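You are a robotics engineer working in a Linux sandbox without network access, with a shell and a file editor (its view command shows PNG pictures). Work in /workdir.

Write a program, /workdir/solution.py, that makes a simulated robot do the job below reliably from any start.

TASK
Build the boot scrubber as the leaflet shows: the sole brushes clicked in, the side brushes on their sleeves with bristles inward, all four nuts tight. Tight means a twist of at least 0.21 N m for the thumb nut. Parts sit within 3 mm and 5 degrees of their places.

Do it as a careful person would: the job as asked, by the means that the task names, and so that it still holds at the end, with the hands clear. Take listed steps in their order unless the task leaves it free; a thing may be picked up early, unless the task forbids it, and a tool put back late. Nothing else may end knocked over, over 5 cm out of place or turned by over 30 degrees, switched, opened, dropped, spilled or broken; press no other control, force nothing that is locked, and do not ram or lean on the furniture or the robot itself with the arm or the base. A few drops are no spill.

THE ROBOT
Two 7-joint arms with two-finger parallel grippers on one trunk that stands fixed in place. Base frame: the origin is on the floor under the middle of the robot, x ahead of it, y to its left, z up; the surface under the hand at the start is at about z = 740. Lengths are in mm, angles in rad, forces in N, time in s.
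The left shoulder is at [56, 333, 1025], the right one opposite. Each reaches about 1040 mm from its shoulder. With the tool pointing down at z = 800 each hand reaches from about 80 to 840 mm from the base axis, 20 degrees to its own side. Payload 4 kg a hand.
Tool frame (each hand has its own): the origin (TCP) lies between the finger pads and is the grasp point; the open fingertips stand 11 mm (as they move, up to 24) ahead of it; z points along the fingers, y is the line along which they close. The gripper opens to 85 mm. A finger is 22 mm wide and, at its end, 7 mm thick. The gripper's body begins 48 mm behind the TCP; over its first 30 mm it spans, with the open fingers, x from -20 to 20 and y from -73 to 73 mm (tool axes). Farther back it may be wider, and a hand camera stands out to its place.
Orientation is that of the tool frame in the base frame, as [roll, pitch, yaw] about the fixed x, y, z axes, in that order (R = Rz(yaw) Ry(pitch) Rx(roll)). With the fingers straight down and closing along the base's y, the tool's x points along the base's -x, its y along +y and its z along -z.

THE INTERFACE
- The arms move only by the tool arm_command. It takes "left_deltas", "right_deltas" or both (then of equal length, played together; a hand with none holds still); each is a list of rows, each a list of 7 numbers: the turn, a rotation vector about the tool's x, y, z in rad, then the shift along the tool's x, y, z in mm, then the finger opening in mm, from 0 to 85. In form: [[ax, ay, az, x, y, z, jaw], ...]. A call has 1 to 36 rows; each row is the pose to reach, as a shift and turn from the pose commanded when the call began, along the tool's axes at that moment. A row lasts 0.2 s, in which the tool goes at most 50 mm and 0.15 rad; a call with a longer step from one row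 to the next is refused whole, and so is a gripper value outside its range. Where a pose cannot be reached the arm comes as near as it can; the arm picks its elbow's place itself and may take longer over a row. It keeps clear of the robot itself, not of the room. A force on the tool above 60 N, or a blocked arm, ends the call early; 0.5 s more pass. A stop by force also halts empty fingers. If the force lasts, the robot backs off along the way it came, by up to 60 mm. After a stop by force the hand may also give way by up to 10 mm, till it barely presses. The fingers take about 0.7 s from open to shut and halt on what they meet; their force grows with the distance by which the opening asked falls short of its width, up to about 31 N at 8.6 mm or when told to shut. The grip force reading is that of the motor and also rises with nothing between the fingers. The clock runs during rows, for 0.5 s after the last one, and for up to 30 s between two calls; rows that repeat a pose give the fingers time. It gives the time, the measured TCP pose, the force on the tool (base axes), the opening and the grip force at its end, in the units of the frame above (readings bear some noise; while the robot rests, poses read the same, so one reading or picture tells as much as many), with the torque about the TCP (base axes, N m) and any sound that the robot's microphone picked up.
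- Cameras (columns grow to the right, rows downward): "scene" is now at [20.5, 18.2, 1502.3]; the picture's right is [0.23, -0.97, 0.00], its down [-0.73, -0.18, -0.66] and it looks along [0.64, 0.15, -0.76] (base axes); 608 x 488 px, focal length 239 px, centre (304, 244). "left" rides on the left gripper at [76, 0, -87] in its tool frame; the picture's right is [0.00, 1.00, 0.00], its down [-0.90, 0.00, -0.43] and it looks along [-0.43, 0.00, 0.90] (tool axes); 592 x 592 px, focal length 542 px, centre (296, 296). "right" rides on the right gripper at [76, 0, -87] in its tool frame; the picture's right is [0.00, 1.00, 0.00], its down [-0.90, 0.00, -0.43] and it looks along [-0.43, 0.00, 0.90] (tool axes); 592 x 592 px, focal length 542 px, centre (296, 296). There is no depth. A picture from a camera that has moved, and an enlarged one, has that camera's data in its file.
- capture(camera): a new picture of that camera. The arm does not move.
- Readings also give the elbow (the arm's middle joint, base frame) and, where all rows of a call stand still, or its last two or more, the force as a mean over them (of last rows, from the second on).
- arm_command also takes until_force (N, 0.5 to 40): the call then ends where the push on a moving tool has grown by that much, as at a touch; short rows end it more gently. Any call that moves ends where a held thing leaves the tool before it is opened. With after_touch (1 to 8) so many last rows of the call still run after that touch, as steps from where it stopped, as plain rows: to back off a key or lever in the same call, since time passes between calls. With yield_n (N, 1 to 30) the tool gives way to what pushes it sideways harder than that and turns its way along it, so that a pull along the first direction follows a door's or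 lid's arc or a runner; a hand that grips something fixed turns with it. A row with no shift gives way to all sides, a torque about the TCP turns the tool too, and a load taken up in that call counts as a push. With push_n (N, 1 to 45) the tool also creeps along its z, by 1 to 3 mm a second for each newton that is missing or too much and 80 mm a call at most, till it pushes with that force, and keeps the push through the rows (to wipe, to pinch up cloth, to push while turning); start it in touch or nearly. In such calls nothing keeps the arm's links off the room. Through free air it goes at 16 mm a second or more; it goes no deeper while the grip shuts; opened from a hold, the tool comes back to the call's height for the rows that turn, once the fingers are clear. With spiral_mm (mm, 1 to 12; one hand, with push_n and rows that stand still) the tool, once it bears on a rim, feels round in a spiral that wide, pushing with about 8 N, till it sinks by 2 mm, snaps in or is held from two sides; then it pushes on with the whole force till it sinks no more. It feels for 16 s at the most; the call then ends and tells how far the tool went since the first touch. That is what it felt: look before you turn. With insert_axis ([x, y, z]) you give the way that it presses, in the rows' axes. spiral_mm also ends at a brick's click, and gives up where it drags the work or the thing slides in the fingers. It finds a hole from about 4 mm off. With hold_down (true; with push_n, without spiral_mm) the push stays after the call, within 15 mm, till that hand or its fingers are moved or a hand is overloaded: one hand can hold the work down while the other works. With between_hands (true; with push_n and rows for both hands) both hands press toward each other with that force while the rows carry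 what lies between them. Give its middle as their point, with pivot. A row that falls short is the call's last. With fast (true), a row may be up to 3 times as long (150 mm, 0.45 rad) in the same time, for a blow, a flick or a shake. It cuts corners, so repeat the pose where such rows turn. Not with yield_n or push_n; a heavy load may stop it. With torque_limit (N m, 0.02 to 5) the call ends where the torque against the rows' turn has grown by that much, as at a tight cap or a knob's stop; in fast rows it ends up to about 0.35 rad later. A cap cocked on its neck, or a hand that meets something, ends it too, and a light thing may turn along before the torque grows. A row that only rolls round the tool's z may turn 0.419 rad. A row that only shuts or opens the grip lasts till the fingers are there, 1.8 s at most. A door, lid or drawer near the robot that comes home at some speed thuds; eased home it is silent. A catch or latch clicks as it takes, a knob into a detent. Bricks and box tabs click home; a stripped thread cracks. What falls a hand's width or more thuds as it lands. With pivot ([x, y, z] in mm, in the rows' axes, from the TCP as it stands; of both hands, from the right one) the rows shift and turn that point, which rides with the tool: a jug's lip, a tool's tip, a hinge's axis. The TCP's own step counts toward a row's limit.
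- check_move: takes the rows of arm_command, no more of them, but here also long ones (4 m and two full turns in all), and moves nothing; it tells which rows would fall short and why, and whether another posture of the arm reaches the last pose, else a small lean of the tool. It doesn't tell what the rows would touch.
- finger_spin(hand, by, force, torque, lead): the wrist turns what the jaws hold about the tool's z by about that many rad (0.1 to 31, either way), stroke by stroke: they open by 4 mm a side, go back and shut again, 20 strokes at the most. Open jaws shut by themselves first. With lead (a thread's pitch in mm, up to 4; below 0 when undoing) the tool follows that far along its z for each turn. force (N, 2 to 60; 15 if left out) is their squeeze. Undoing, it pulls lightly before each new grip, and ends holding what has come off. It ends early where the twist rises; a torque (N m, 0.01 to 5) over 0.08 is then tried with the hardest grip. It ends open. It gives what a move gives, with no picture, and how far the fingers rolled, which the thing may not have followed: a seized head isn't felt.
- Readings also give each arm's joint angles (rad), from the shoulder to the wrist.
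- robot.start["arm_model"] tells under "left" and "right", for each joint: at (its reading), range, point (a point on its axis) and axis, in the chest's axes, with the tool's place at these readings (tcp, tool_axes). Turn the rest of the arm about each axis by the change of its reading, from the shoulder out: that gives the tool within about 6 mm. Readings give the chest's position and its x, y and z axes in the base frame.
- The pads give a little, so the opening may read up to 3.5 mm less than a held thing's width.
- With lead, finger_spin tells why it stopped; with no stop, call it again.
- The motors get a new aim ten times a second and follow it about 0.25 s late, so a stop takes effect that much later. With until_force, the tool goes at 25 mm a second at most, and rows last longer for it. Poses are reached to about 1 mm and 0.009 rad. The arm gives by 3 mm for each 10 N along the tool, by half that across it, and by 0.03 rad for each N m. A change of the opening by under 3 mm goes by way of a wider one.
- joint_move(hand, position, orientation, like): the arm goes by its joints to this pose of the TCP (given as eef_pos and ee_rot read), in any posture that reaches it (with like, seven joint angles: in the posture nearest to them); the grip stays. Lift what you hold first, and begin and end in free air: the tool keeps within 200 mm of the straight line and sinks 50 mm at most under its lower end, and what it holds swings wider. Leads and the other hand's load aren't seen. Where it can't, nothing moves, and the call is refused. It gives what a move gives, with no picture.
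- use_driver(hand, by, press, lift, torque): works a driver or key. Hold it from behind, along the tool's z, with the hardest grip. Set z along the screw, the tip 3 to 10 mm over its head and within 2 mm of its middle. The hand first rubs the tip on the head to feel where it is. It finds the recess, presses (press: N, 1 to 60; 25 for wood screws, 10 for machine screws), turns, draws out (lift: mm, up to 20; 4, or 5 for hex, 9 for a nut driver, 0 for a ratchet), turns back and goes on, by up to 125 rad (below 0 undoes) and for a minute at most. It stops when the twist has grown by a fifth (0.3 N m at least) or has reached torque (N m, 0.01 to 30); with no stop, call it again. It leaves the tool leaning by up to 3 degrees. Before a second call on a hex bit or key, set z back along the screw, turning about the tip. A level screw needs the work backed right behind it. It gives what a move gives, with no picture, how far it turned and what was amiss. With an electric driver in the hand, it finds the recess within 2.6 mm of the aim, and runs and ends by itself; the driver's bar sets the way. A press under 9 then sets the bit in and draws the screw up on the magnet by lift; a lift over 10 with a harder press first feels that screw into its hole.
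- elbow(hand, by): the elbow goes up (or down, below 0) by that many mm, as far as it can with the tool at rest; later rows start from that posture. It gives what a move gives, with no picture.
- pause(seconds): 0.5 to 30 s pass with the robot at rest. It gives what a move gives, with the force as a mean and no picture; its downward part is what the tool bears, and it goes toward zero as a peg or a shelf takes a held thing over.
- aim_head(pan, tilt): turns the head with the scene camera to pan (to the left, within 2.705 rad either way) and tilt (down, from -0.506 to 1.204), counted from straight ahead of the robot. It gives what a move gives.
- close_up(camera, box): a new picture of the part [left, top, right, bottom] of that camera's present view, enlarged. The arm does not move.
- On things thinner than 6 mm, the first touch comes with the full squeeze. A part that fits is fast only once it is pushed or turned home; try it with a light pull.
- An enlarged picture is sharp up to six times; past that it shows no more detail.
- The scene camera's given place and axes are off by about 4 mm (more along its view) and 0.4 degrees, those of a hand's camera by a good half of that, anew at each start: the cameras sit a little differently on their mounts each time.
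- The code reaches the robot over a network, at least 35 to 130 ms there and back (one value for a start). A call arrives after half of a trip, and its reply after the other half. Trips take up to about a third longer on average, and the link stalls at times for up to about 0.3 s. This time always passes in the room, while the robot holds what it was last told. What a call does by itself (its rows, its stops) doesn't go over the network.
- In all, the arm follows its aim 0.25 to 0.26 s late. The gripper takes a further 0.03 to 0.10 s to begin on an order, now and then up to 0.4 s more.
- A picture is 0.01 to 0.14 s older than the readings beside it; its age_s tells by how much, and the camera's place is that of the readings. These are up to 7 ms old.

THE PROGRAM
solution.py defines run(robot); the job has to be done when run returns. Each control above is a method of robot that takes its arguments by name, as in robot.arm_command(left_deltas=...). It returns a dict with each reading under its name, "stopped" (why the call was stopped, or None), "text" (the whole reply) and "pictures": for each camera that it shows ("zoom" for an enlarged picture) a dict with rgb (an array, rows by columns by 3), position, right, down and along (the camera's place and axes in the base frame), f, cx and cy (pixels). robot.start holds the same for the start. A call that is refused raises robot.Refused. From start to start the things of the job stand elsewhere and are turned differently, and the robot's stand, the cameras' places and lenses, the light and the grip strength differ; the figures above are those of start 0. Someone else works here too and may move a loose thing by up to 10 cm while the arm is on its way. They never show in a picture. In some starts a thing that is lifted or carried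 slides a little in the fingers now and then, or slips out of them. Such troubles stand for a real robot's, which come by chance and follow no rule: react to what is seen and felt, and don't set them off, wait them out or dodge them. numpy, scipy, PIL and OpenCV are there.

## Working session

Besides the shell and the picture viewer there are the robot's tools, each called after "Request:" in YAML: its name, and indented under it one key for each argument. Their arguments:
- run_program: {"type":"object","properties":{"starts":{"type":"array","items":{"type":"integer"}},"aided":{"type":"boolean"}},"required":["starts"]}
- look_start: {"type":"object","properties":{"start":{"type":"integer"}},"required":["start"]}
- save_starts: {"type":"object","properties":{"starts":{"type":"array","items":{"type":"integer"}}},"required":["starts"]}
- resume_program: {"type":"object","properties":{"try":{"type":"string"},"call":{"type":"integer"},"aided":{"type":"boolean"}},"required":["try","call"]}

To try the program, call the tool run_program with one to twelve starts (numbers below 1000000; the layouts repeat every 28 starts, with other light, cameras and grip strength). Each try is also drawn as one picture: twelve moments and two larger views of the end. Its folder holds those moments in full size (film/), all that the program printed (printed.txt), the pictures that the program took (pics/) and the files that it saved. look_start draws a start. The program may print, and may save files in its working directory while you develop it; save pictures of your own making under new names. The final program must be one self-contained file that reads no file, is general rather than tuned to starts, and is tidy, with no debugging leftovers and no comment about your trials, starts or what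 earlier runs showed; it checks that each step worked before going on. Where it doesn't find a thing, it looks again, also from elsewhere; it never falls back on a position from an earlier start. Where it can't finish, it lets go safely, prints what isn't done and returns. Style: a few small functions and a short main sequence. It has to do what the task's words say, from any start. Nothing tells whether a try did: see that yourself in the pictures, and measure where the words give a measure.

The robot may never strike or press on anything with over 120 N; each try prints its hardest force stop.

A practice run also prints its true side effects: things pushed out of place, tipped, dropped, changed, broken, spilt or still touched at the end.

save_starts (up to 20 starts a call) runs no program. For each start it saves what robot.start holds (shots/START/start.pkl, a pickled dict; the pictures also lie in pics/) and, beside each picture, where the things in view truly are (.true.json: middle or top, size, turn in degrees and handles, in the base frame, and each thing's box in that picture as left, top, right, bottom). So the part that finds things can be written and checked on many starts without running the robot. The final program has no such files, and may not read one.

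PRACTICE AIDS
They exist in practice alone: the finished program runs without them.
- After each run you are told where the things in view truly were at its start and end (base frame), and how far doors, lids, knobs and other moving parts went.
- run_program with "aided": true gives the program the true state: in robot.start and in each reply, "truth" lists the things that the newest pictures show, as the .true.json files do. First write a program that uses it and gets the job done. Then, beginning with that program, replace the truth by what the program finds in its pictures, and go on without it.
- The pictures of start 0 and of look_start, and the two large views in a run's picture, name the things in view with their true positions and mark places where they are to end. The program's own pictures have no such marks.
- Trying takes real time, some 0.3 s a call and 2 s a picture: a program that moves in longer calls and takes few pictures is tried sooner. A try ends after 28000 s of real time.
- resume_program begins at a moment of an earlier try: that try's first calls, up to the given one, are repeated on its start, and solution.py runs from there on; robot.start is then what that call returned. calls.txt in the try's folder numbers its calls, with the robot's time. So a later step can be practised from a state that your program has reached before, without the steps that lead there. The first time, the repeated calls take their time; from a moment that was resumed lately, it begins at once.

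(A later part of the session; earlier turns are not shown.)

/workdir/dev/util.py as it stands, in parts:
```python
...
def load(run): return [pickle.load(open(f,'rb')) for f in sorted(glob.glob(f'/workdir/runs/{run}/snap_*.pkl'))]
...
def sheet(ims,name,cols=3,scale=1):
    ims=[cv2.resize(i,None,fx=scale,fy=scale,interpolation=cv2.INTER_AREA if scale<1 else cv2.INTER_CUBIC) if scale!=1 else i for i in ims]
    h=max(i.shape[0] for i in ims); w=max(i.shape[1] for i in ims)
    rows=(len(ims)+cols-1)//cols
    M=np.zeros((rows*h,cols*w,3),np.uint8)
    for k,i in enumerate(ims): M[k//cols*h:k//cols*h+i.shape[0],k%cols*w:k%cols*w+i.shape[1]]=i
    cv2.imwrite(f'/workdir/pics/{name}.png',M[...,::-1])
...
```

```bash
cd /workdir
cd dev; python3 -c "
import pickle
for k in range(28):
    s=pickle.load(open(f'../shots/{k}/start.pkl','rb')); print(k,[round(x,1) for x in s['left_joint angles']],[round(x,1) for x in s['right_joint angles']])
" | awk 'NR<8 || NR==18 || NR==14 || NR==26'; head -2 ../runs/008_start4/printed.txt;  head -2 ../runs/008_start17/printed.txt
python3 -c "
from util import *
ims=[]
for k in (4,7,17,26):
    S=load(f'008_start{k}'); ims+=[s['pic']['rgb'] for s in S if s['tag']=='zoom']
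sheet(ims,'a',3,0.8)
"
```

```text
0 [-1.0, 0.6, -1.6, 1.6, 0.6, 1.5, 2.5] [0.6, 0.3, -0.2, 1.5, 0.0, 1.4, 2.3]
1 [-0.3, 0.4, -1.1, 1.5, 0.3, 1.5, 2.4] [-0.5, 0.5, -1.1, 1.4, 0.5, 1.5, 2.5]
2 [0.1, 0.6, -0.5, 1.3, 0.3, 1.3, 2.5] [-0.8, 0.6, -1.5, 1.6, 0.6, 1.5, 2.4]
3 [-0.2, 0.5, -0.8, 1.4, 0.4, 1.4, 2.5] [-0.1, 0.5, -0.8, 1.4, 0.4, 1.4, 2.5]
4 [2.3, -0.9, 1.4, 1.7, 0.8, 1.6, 2.2] [0.1, 0.6, -0.5, 1.2, 0.3, 1.4, 2.5]
5 [0.5, 0.3, 0.8, 1.6, -0.2, 1.3, -2.7] [0.4, 0.4, -0.3, 1.4, 0.1, 1.3, 2.4]
6 [0.3, 0.3, 0.6, 1.5, -0.2, 1.3, -2.8] [0.2, 0.6, -0.6, 1.2, 0.3, 1.4, 2.4]
13 [0.5, 0.4, 1.2, 1.4, -0.4, 1.5, -2.4] [0.2, 0.6, -0.5, 1.2, 0.3, 1.4, 2.4]
17 [2.1, -0.5, 1.2, 1.6, 0.5, 1.7, 2.3] [0.6, 0.1, -0.1, 1.4, 0.0, 1.6, 2.5]
25 [-0.1, 0.5, 0.6, 1.4, -0.3, 1.3, -2.4] [0.2, 0.6, -0.5, 1.2, 0.3, 1.4, 2.5]
park [330.4, 540.6, 1099.7] [1.295, -0.511, 1.377, 1.639, 0.494, 1.604, 1.21]
park [329.3, -539.6, 1100.7] [-0.606, 0.063, 0.065, 1.616, -0.005, 1.457, 1.81]
park [329.5, 540.0, 1100.3] [1.239, -0.38, 1.485, 1.641, 0.377, 1.536, 1.37]
park [329.6, -539.8, 1100.0] [-0.138, 0.065, 0.572, 1.627, -0.033, 1.461, 1.852]
```

View /workdir/pics/a.png

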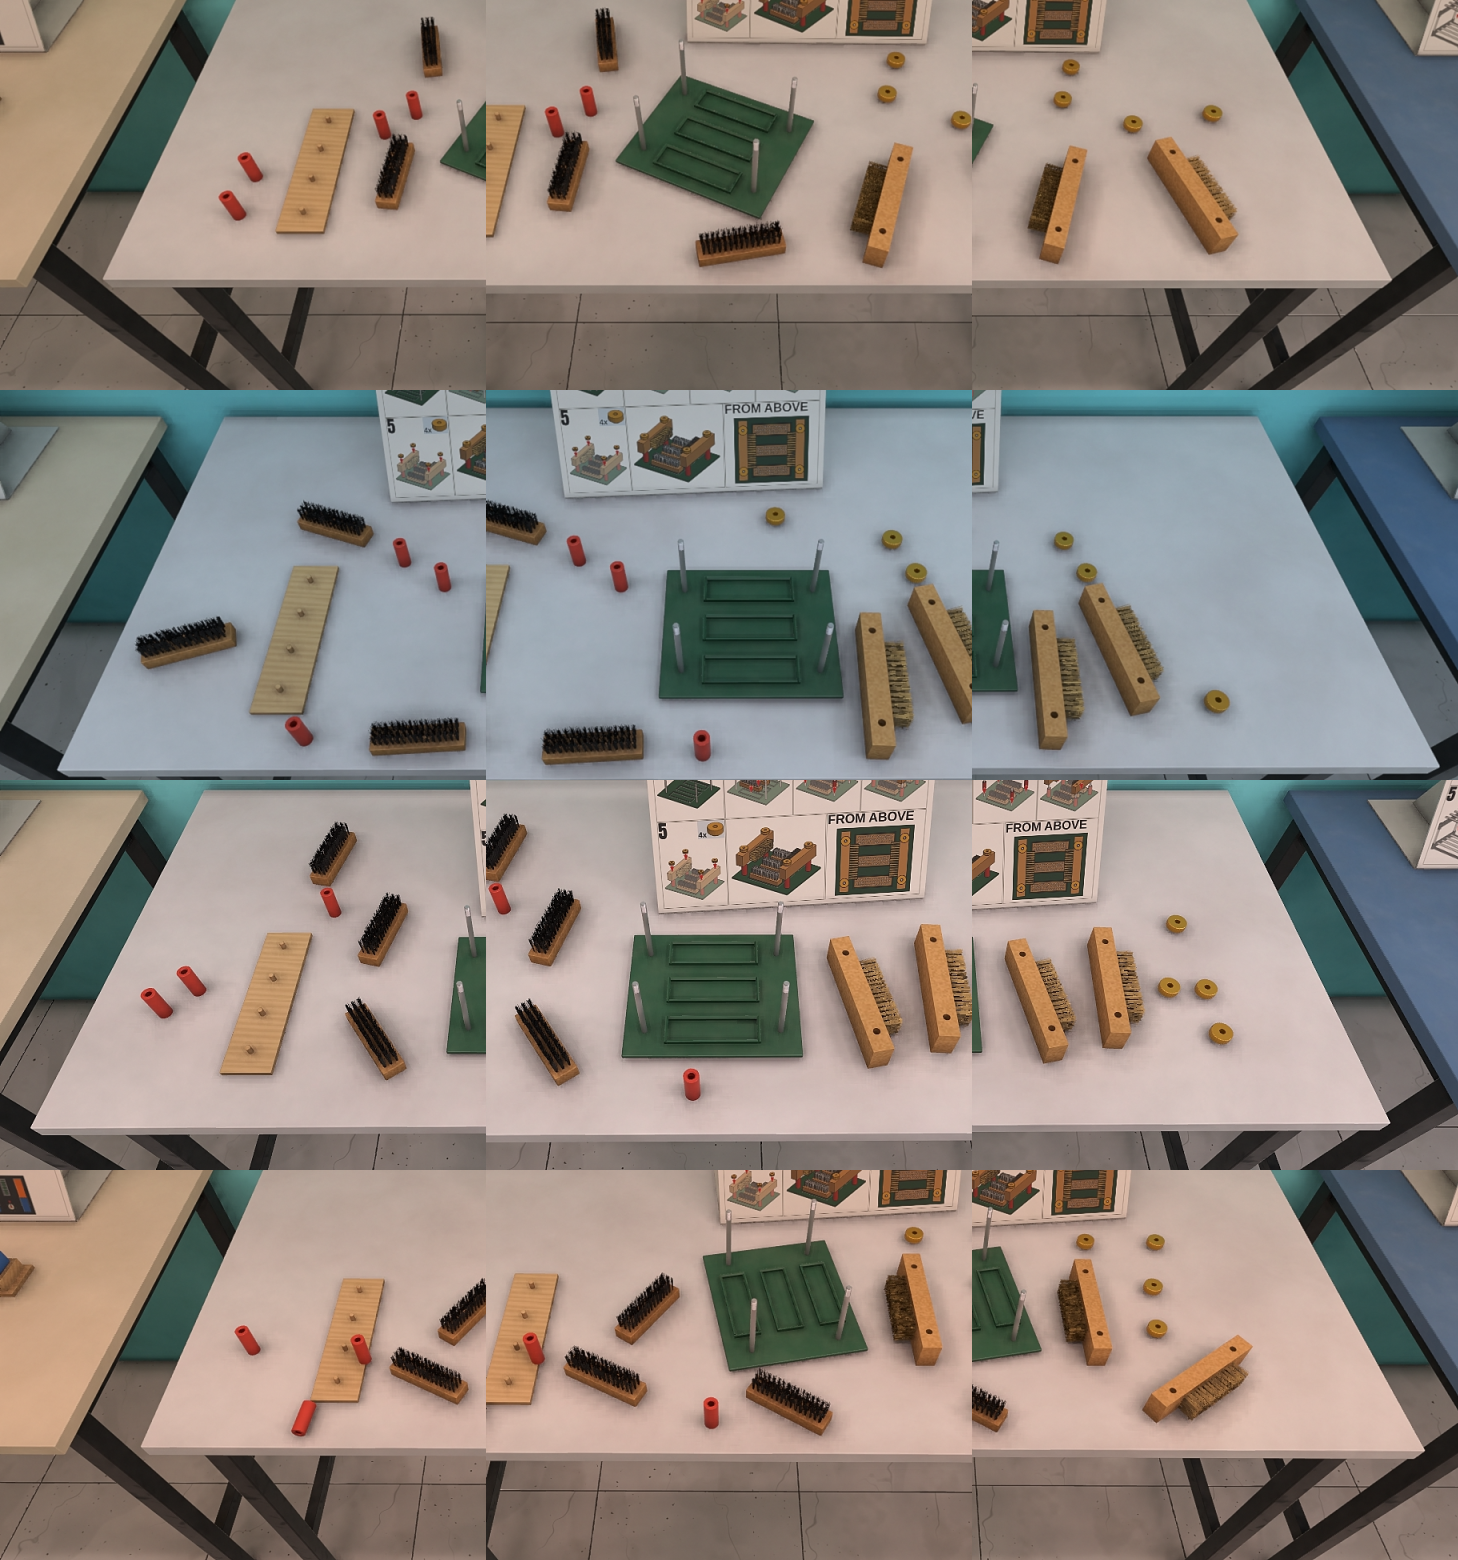

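```bash
cd /workdir && ls -la . dev runs && cat dev/p1_geom.py dev/p3_arm.py
```

```text
.:
total 48
drwxr-xr-x  7 agent agent 4096 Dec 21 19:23 .
drwxr-xr-x 22 root  root  4096 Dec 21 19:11 ..
drwxr-xr-x  2 agent agent 4096 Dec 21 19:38 dev
-rw-r--r--  1 agent agent  767 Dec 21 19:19 mont.py
drwxr-xr-x  2 agent agent 4096 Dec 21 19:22 pics
drwxr-xr-x 13 agent agent 4096 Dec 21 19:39 runs
drwxr-xr-x 30 agent agent 4096 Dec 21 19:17 shots
-rw-r--r--  1 agent agent 8101 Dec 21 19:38 solution.py
drwxr-xr-x  3 agent agent 4096 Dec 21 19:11 start0
-rw-r--r--  1 agent agent  778 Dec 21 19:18 tab.py

dev:
total 60
drwxr-xr-x 2 agent agent 4096 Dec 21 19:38 .
drwxr-xr-x 7 agent agent 4096 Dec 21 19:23 ..
-rw-r--r-- 1 agent agent 1714 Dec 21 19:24 ba.py
-rw-r--r-- 1 agent agent  292 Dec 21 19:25 ba0.pkl
-rw-r--r-- 1 agent agent 3000 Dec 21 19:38 c1.py
-rw-r--r-- 1 agent agent 1853 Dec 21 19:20 e1.py
-rw-r--r-- 1 agent agent 3144 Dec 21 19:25 e2.py
-rw-r--r-- 1 agent agent 3465 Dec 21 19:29 e3.py
-rw-r--r-- 1 agent agent 2624 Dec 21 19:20 lib0.py
-rw-r--r-- 1 agent agent 1618 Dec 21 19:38 p1_geom.py
-rw-r--r-- 1 agent agent 3483 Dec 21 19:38 p3_arm.py
-rw-r--r-- 1 agent agent  947 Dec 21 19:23 reach.py
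-rw-r--r-- 1 agent agent  513 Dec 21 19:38 t.py
-rw-r--r-- 1 agent agent 2085 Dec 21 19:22 util.py
-rw-r--r-- 1 agent agent 3396 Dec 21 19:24 vis0.py

runs:
total 52
drwxr-xr-x 13 agent agent 4096 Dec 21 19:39 .
drwxr-xr-x  7 agent agent 4096 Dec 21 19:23 ..
drwxr-xr-x  3 agent agent 4096 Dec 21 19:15 002_start1
drwxr-xr-x  4 agent agent 4096 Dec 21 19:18 004_start0
drwxr-xr-x  4 agent agent 4096 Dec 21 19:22 005_start0
drwxr-xr-x  4 agent agent 4096 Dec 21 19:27 006_start0
drwxr-xr-x  4 agent agent 4096 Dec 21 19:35 007_start0
drwxr-xr-x  4 agent agent 4096 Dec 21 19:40 008_start13
drwxr-xr-x  4 agent agent 4096 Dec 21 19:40 008_start17
drwxr-xr-x  4 agent agent 4096 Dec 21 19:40 008_start20
drwxr-xr-x  4 agent agent 4096 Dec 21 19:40 008_start26
drwxr-xr-x  4 agent agent 4096 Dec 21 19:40 008_start4
drwxr-xr-x  4 agent agent 4096 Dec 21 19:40 008_start7
import cv2
import numpy as np
from scipy.optimize import least_squares
from scipy.spatial.transform import Rotation

PI = np.pi
TABLE = 740.0
UPPER_ARM, FOREARM, HAND = 420.9, 314.4, 309.5
SHOULDERS = {"left": np.array([60.0, 330.0, 1025.0]), "right": np.array([60.0, -330.0, 1025.0])}


class Trouble(Exception):
    """A step did not work out."""


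# ---------------------------------------------------------------- geometry

def frame(shift=(0, 0, 0), turn=(0, 0, 0)):
    pose = np.eye(4)
    pose[:3, :3] = cv2.Rodrigues(np.array(turn, float))[0]
    pose[:3, 3] = shift
    return pose


def flat(x, y, z, yaw=0.0):
    return frame((x, y, z), (0, 0, yaw))


def apply(pose, points):
    return np.asarray(points, float) @ pose[:3, :3].T + pose[:3, 3]


def raised(pose, height):
    return flat(0, 0, height) @ pose


def unit(vector):
    return vector / (np.linalg.norm(vector) + 1e-9)


def wrap(angle):
    return (angle + PI) % (2 * PI) - PI


def tool_pose(point, heading, lean=(0, 0)):
    """Fingers down, the camera looking toward the heading, then leaned about the tool's x and y."""
    return flat(*point, heading) @ np.diag([-1.0, 1, -1, 1]) @ frame(turn=(*lean, 0))


def heading_and_lean(pose):
    """The inverse of tool_pose."""
    up = -pose[:3, 2]
    swing = unit(np.cross([0, 0, 1], up)) * np.arccos(np.clip(up[2], -1, 1))
    level = frame(turn=-swing) @ pose
    return np.arctan2(-level[0, 1], level[1, 1]), (level[:3, :3].T @ swing)[:2]


def fingertip(opening):
    """How far the fingertips stand ahead of the TCP."""
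    return np.sqrt(57.15 ** 2 - (opening / 2 - 5.2) ** 2) - 32.6


# ---------------------------------------------------------------- arms

class Arm:
    def __init__(self, robot, side):
        self.robot, self.side = robot, side
        self.sign = 1 if side == "left" else -1
        self.shoulder = SHOULDERS[side]
        self.reply = robot.start
        self.jaw = 85.0
        self.heard = []
        self.mount = np.linalg.inv(self.pose) @ camera_pose(robot.start["pictures"][side])

    def read(self, name):
        return self.reply[f"{self.side}_{name}"]

    @property
    def pose(self):
        return frame(self.read("eef_pos"), Rotation.from_euler("xyz", self.read("ee_rot")).as_rotvec())

    def call(self, control, **arguments):
        self.reply = getattr(self.robot, control)(**arguments)
        self.heard += [line for line in self.reply["text"].splitlines() if line.startswith("heard")]
        return self.reply["stopped"]

    def play(self, rows, **options):
        rows = [[*map(float, row), float(self.jaw)] for row in rows]
        return self.call("arm_command", **{f"{self.side}_deltas": rows}, **options)

    def grip(self, opening):
        self.jaw = opening
        self.play([np.zeros(6)])
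        return self.read("width")

    def posture(self, pose):
        """Shoulder-to-wrist distance, the arm's bearing, and the wrist's bend and roll with the elbow up."""
        to_wrist = apply(pose, (0, 0, -HAND)) - self.shoulder
        span, along = np.linalg.norm(to_wrist), unit(to_wrist)
        run = min((UPPER_ARM ** 2 - FOREARM ** 2 + span ** 2) / (2 * span), UPPER_ARM)
        elbow = run * along + np.sqrt(UPPER_ARM ** 2 - run ** 2) * unit([0, 0, 1] - along[2] * along)
        forearm = unit(to_wrist - elbow) @ pose[:3, :3]
        return span, np.arctan2(along[1], along[0]), np.arccos(forearm[2]), np.arctan2(-forearm[1], forearm[0])

    def reaches(self, pose):
        span, _, bend, roll = self.posture(pose)
        return 270 < span < 722 and 0.4 < bend < 1.95 and abs(roll) < 2.85

    def path(self, target, step):
        """Poses along a straight line to the target, turning the way that the last joint allows."""
        start = self.pose
        (heading0, lean0), (heading1, lean1) = heading_and_lean(start), heading_and_lean(target)
        _, bearing, _, roll = self.posture(target)
        expected = bearing - self.posture(start)[1] - roll + self.sign * self.read("joint angles")[6]
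        turn = expected + wrap(heading1 - heading0 - expected)
        shift = target[:3, 3] - start[:3, 3]
        count = int(max(np.linalg.norm(shift) / step, np.hypot(turn, np.linalg.norm(lean1 - lean0)) / 0.13)) + 1
        return [tool_pose(start[:3, 3] + t * shift, heading0 + t * turn, lean0 + t * (lean1 - lean0))
                for t in np.arange(1, count + 1) / count]

    def move(self, target, step=40.0, **options):
        """Returns why the move was stopped, or None."""
        poses, base = self.path(target, step), self.pose
        for first in range(0, len(poses), 36):
            deltas = [np.linalg.inv(base) @ pose for pose in poses[first:first + 36]]
            if self.play([[*cv2.Rodrigues(d[:3, :3])[0].ravel(), *d[:3, 3]] for d in deltas], **options):
                return self.reply["stopped"]
            base = base @ deltas[-1]
        return None

    def rest(self):
        self.call("pause", seconds=0.5)

    def look(self):
        self.rest()
        return View(self.robot.capture(camera=self.side)["pictures"][self.side], self.pose @ self.mount)
```

```bash
cd /workdir && cat dev/c1.py dev/util.py dev/vis0.py dev/ba.py; cat tab.py
```

```text
import pickle
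def camera_pose(picture):
    pose = np.eye(4)
    pose[:3] = np.column_stack([picture[k] for k in ("right", "down", "along", "position")])
    return pose
N=[0]
def save(tag,pic,r,arm=None,**k):
    N[0]+=1
    pickle.dump(dict(tag=tag,pic=pic,truth=r.get('truth'),cam=arm.side if arm else 'scene',tool=arm.pose if arm else None,mount=arm.mount if arm else None,**k),open(f'snap_{N[0]:03d}_{tag}.pkl','wb'))
def run(robot):
    arms=[Arm(robot,'left'),Arm(robot,'right')]
    def park(a):
        a.rest(); a.move(tool_pose((330,a.sign*540,1100),a.sign*2.0)); print('park',a.read('eef_pos'),a.read('joint angles'))
    for a in arms: park(a)
    robot.aim_head(pan=0,tilt=0.95)
    r=robot.capture(camera='scene'); p=r['pictures']['scene']; save('scene',p,r); things={(t['name'],tuple(t['centre'])):t for t in r['truth']}
    C=np.linalg.inv(camera_pose(p))
    for y in (400,0,-400):
        d=apply(C,[[x,y+dy,z] for x,z in((290,740),(950,800)) for dy in(-290,290)]); uv=p['f']*d[:,:2]/d[:,2:]+[p['cx'],p['cy']]
        bx=[*uv.min(0).clip(0),*np.minimum(uv.max(0),[608,488])]
        r=robot.close_up(camera='scene',box=[int(b) for b in bx]); save('zoom',r['pictures']['zoom'],r); print(bx,r['text'])
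    things=list(things.values())
    plate=[t for t in things if 'plate' in t['name']][0]
    def shot(a,tag,**k):
        a.rest(); r=robot.capture(camera=a.side); save(tag,r['pictures'][a.side],r,a,**k)
    def aim(a,pt,dist,heads,px=-0.15):
        best=None
        for h in heads:
            for pitch in np.radians([0,12,25,38,50,-12,-25]):
                for roll in np.radians([0,15,-15,30,-30]):
                    T=tool_pose((0,0,0),h,(roll,pitch)); T[:3,3]=np.array(pt)-apply(T@a.mount,(0,px*dist,dist))
                    c=abs(pitch-0.1)+abs(roll)*1.5+abs(h-heads[0])
                    if a.reaches(T) and T[2,3]>905 and (T[0,3]<pt[0]+20) and (best is None or c<best[0]): best=(c,T)
        return None if best is None else best[1]
    for a in arms:
        c=np.array([*plate['centre'][:2],749]); b=np.arctan2(*(c-a.shoulder)[1::-1])
        for u,dist in ((-2.3,380),(-0.8,290),(0.8,380),(2.3,290)):
            T=aim(a,c,dist,[b+PI+u+d for d in (0,.3,-.3)])
            if T is None: print('no view'); continue
            s=a.move(T); shot(a,'cal'); print('cal',s,(a.pose-T)[:3,3].round(1),np.round(a.posture(T),2),a.read('joint angles'))
        for t in things:
            if (('sleeve' in t['name'] or 'sole' in t['name']) if a.sign>0 else ('nut' in t['name'] or 'side' in t['name'])):
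                c=np.array(t['centre']); b=np.arctan2(*(c-a.shoulder)[1::-1])
                hs=[np.radians(t['yaw']),np.radians(t['yaw'])+PI] if 'brush' in t['name'] else [b+PI+np.random.uniform(-2.5,2.5),b+PI]
                T=aim(a,c,250,hs,-0.05)
                if T is None or T[0,3]>730: continue
                s=a.move(T); shot(a,'part',target=t); print('part',s,(a.pose-T)[:3,3].round(1),np.round(a.posture(T),2),a.read('joint angles'))
        park(a)
import pickle,glob,numpy as np,cv2,json
def load(run): return [pickle.load(open(f,'rb')) for f in sorted(glob.glob(f'/workdir/runs/{run}/snap_*.pkl'))]
def proj(p,X):
    d=np.array(X,float)-p['position']; z=d@p['along']
    return np.stack([p['cx']+p['f']*(d@p['right'])/z,p['cy']+p['f']*(d@p['down'])/z],-1)
def ray(p,uv):
    uv=np.array(uv,float)
    return p['along']+((uv[...,0:1]-p['cx'])*p['right']+(uv[...,1:2]-p['cy'])*p['down'])/p['f']
def onz(p,uv,z):
    d=ray(p,uv); return p['position']+d*((z-p['position'][2])/d[...,2:3])
def sheet(ims,name,cols=3,scale=1):
    ims=[cv2.resize(i,None,fx=scale,fy=scale,interpolation=cv2.INTER_AREA if scale<1 else cv2.INTER_CUBIC) if scale!=1 else i for i in ims]
    h=max(i.shape[0] for i in ims); w=max(i.shape[1] for i in ims)
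    rows=(len(ims)+cols-1)//cols
    M=np.zeros((rows*h,cols*w,3),np.uint8)
    for k,i in enumerate(ims): M[k//cols*h:k//cols*h+i.shape[0],k%cols*w:k%cols*w+i.shape[1]]=i
    cv2.imwrite(f'/workdir/pics/{name}.png',M[...,::-1])
from scipy.spatial.transform import Rotation as Rot
def tool(s,h): return np.array(s['read'][h+'_eef_pos']),Rot.from_euler('xyz',s['read'][h+'_ee_rot']).as_matrix()
def rect(p,o,a,b,ra,rb,k=2,grid=10,lab=20):
    A,B=np.meshgrid(np.arange(ra[0],ra[1],1/k),np.arange(rb[0],rb[1],1/k))
    uv=proj(p,np.array(o)+A[...,None]*np.array(a)+B[...,None]*np.array(b)).astype(np.float32)-0.5
    im=cv2.remap(p['rgb'],uv[...,0],uv[...,1],cv2.INTER_CUBIC)
    if grid:
        ov=im.copy()
        for x in range(int(np.ceil(ra[0]/grid))*grid,ra[1],grid):
            c=int((x-ra[0])*k); ov[:,c]=(0,255,255) if x%lab==0 else (0,120,255)
            if x%lab==0: cv2.putText(im,str(x),(c,10),0,0.35,(255,255,0)); cv2.putText(ov,str(x),(c,10),0,0.35,(255,255,0))
        for y in range(int(np.ceil(rb[0]/grid))*grid,rb[1],grid):
            c=int((y-rb[0])*k); ov[c]=(0,255,255) if y%lab==0 else (0,120,255)
            if y%lab==0: cv2.putText(im,str(y),(0,c),0,0.35,(255,255,0)); cv2.putText(ov,str(y),(0,c),0,0.35,(255,255,0))
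        im=cv2.addWeighted(im,0.7,ov,0.3,0)
    return im
import numpy as np, cv2
from scipy.spatial.transform import Rotation as Rot
from scipy.optimize import least_squares
from scipy.ndimage import map_coordinates
def rot(v): return cv2.Rodrigues(np.asarray(v,float))[0]
class View:
    def __init__(s,pic,fix=np.zeros(6)):
        s.pic=pic
        rgb=pic['rgb'].astype(np.float32)
        px=rgb[::4,::4].reshape(-1,3); top=px.max(1)
        grey=px[(top-px.min(1)<0.3*top)]
        v=grey.sum(1); white=np.median(grey[v>=np.percentile(v,70)],0)
        s.rgb=rgb/white
        hsv=cv2.cvtColor(cv2.GaussianBlur(s.rgb,(0,0),0.7),cv2.COLOR_RGB2HSV)
        s.h,s.s,s.v=hsv[...,0],hsv[...,1],hsv[...,2]
        s.f=pic['f']; s.c=np.array([pic['cx'],pic['cy']])-0.5
        s.A0=np.stack([pic['right'],pic['down'],pic['along']],1); s.o0=np.array(pic['position'],float)
        s.mount(fix)
    def mount(s,fix):
        s.o=s.o0+s.A0@fix[:3]; s.A=s.A0@rot(fix[3:6])
    def project(s,X):
        d=(X-s.o)@s.A; return s.c+s.f*d[...,:2]/np.maximum(d[...,2:],1)
    def ray(s,uv):
        uv=(np.asarray(uv,float)-s.c)/s.f
        return np.concatenate([uv,np.ones_like(uv[...,:1])],-1)@s.A.T
    def onz(s,uv,z):
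        d=s.ray(uv); return s.o+d*(z-s.o[2])/d[...,2:]
    def mask(s,k):
        h,sa,v=s.h,s.s,s.v
        if k=='green': return (h>85)&(h<170)&(sa>0.14)&(v>0.1)
        if k=='red': return ((h<13)|(h>345))&(sa>0.4)&(v>0.1)
        if k=='yellow': return (h>36)&(h<65)&(sa>0.55)&(v>0.15)
        if k=='wood': return (h>15)&(h<45)&(sa>0.3)&(v>0.15)
        if k=='table': return (sa<0.2)&(v>0.4)
def box(l,w,z0,z1): return np.array([[i*l/2,j*w/2,z] for i in(-1,1) for j in(-1,1) for z in(z0,z1)],float)
def ring(r,z,c=(0,0),n=36):
    a=np.arange(n)*2*np.pi/n; return np.stack([c[0]+r*np.cos(a),c[1]+r*np.sin(a),np.full(n,z)],1)
def cyl(r,z0,z1,c=(0,0)): return np.vstack([ring(r,z0,c),ring(r,z1,c)])
def pose(x,y,z,a):
    T=np.eye(4); T[:3,:3]=rot([0,0,a]); T[:3,3]=x,y,z; return T
def app(T,X): return X@T[:3,:3].T+T[:3,3]
def sample(img,uv):
    uv=uv.astype(np.float32); sh=uv.shape[:-1]
    out=cv2.remap(img,uv[...,0].reshape(sh[0],-1),uv[...,1].reshape(sh[0],-1),cv2.INTER_LINEAR,borderValue=0)
    return out.reshape(sh+img.shape[2:])
def edges(view,T,V,inner,outer,reach,gap=4):
    uv=view.project(app(T,V)); i=cv2.convexHull(uv.astype(np.float32),returnPoints=False)[:,0]; j=np.roll(i,-1)
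    d=uv[j]-uv[i]; L=np.linalg.norm(d,axis=1)+1e-9; cum=np.r_[0,np.cumsum(L)]
    at=np.linspace(0,cum[-1],int(np.clip(cum[-1]/gap,24,400)),endpoint=False); k=np.searchsorted(cum,at,'right')-1
    X=V[i[k]]+((at-cum[k])/L[k])[:,None]*(V[j[k]]-V[i[k]])
    tg=d[k]/L[k,None]; n=np.stack([tg[:,1],-tg[:,0]],1); p=view.project(app(T,X))
    t=np.arange(-reach-4,reach+4.1,0.5)
    line=p[:,None]+t[None,:,None]*n[:,None]
    a=sample(inner.astype(np.float32),line); b=sample(outer.astype(np.float32),line)
    col=sum(sample(view.rgb,line+w*tg[:,None]) for w in(-1,0,1))/3
    g=np.linalg.norm(col[:,9:-7]-col[:,7:-9],axis=2)
    sc=g*np.minimum(a[:,3:-13],a[:,1:-15])*np.minimum(b[:,13:-3],b[:,15:-1])*np.exp(-0.5*(t[8:-8]/(reach+1))**2)
    m=sc.argmax(1); ok=sc.max(1)>0.03
    w=col[np.arange(len(p))[:,None],m[:,None]+8+np.arange(-4,5)]
    dw=np.diff(w,axis=1); e=np.maximum((dw*dw[:,2:6].sum(1,keepdims=True)).sum(2),0)**2+1e-15
    off=t[m+8]+(e*np.arange(-1.75,2,0.5)).sum(1)/e.sum(1)
    return X[ok],n[ok],(p+off[:,None]*n)[ok]
from util import *
from vis0 import *
np.set_printoptions(precision=2,suppress=True,linewidth=150)
S=load('005_start0')
Cn=np.array([[0,-np.cos(np.radians(25.5)),-np.sin(np.radians(25.5))],[1,0,0],[0,-np.sin(np.radians(25.5)),np.cos(np.radians(25.5))]])
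for mode in ['given','read']:
  views=[];cam=[]
  for s in S[:7]+S[11:15]:
    p=dict(s['pic'])
    if mode=='read':
        o,R=tool(s,s['cam']); p['position']=o+R@[75.7,0,-87.3]; A=R@Cn; p['right'],p['down'],p['along']=A.T
    views.append(View(p)); cam.append(int(s['cam']=='right'))
  x=np.r_[500,72,np.radians(-88),np.zeros(12),0,0,0]
  V=box(240,210,0,6)
  def upd(x):
    for v,c in zip(views,cam): v.mount(x[3+6*c:9+6*c]); v.f=541.6*(1+x[17])
    return pose(x[0],x[1],740,x[2])
  def adj(X,x): return X+np.c_[X[:,0]/120*x[15],X[:,1]/105*x[15],X[:,2]/6*x[16]]
  for reach in (20,12,8,5,4):
    T=upd(x); E=[edges(v,T,V,v.mask('green'),v.mask('table'),reach) for v in views]
    def res(x,split=False):
        T=upd(x); r=[((v.project(app(T,adj(X,x)))-q)*n).sum(1) for v,(X,n,q) in zip(views,E)]
        return r if split else np.concatenate(r+[x[3:15]/np.tile([3,3,3,.005,.005,.005],2),x[15:]/[.3,.3,.001]])
    x=least_squares(res,x,loss='soft_l1',f_scale=0.5,x_scale='jac').x
  print(mode,x[:2],np.degrees(x[2]),'L',x[3:6],np.degrees(x[6:9]),'R',x[9:12],np.degrees(x[12:15]),x[15:17],x[17]*100)
  print([(len(r),round(float(np.median(abs(r))),2)) for r in res(x,1)])
  if mode=='given': pickle.dump(x,open('ba0.pkl','wb'))
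  T=upd(x)
  for v,(X,n,q) in zip(views,E):
    def r1(d): return ((v.project(app(T,adj(X,x))-d[:3])-q)*n).sum(1)
    o=least_squares(r1,np.zeros(3),loss='soft_l1',f_scale=0.3); print('   ',o.x,np.median(abs(o.fun)).round(2))
import json,pickle,numpy as np
for s in range(28):
    th={}
    for c in ['scene','left','right']:
        for t in json.load(open(f'shots/{s}/pics/000_{c}.true.json'))['things']:
            th[(t['name'],tuple(t['centre']))]=t
    st=pickle.load(open(f'shots/{s}/start.pkl','rb'))
    print('---',s, st['left_eef_pos'],st['right_eef_pos'],st['head pan, tilt'], st['pictures']['scene']['f'],st['pictures']['left']['f'],st['pictures']['right']['f'])
    by={}
    for (n,c),t in th.items(): by.setdefault(n,[]).append(t)
    for n,l in by.items():
        print('  ',n,l[0]['size'],l[0]['foot_top_z'],' '.join(f"({t['centre'][0]:.0f},{t['centre'][1]:.0f}"+(f",{t['yaw']:.0f}" if 'brush' in n or 'plate' in n else '')+(f" tilt{t['tilt']}" if t['tilt'] else '')+")" for t in l))
```

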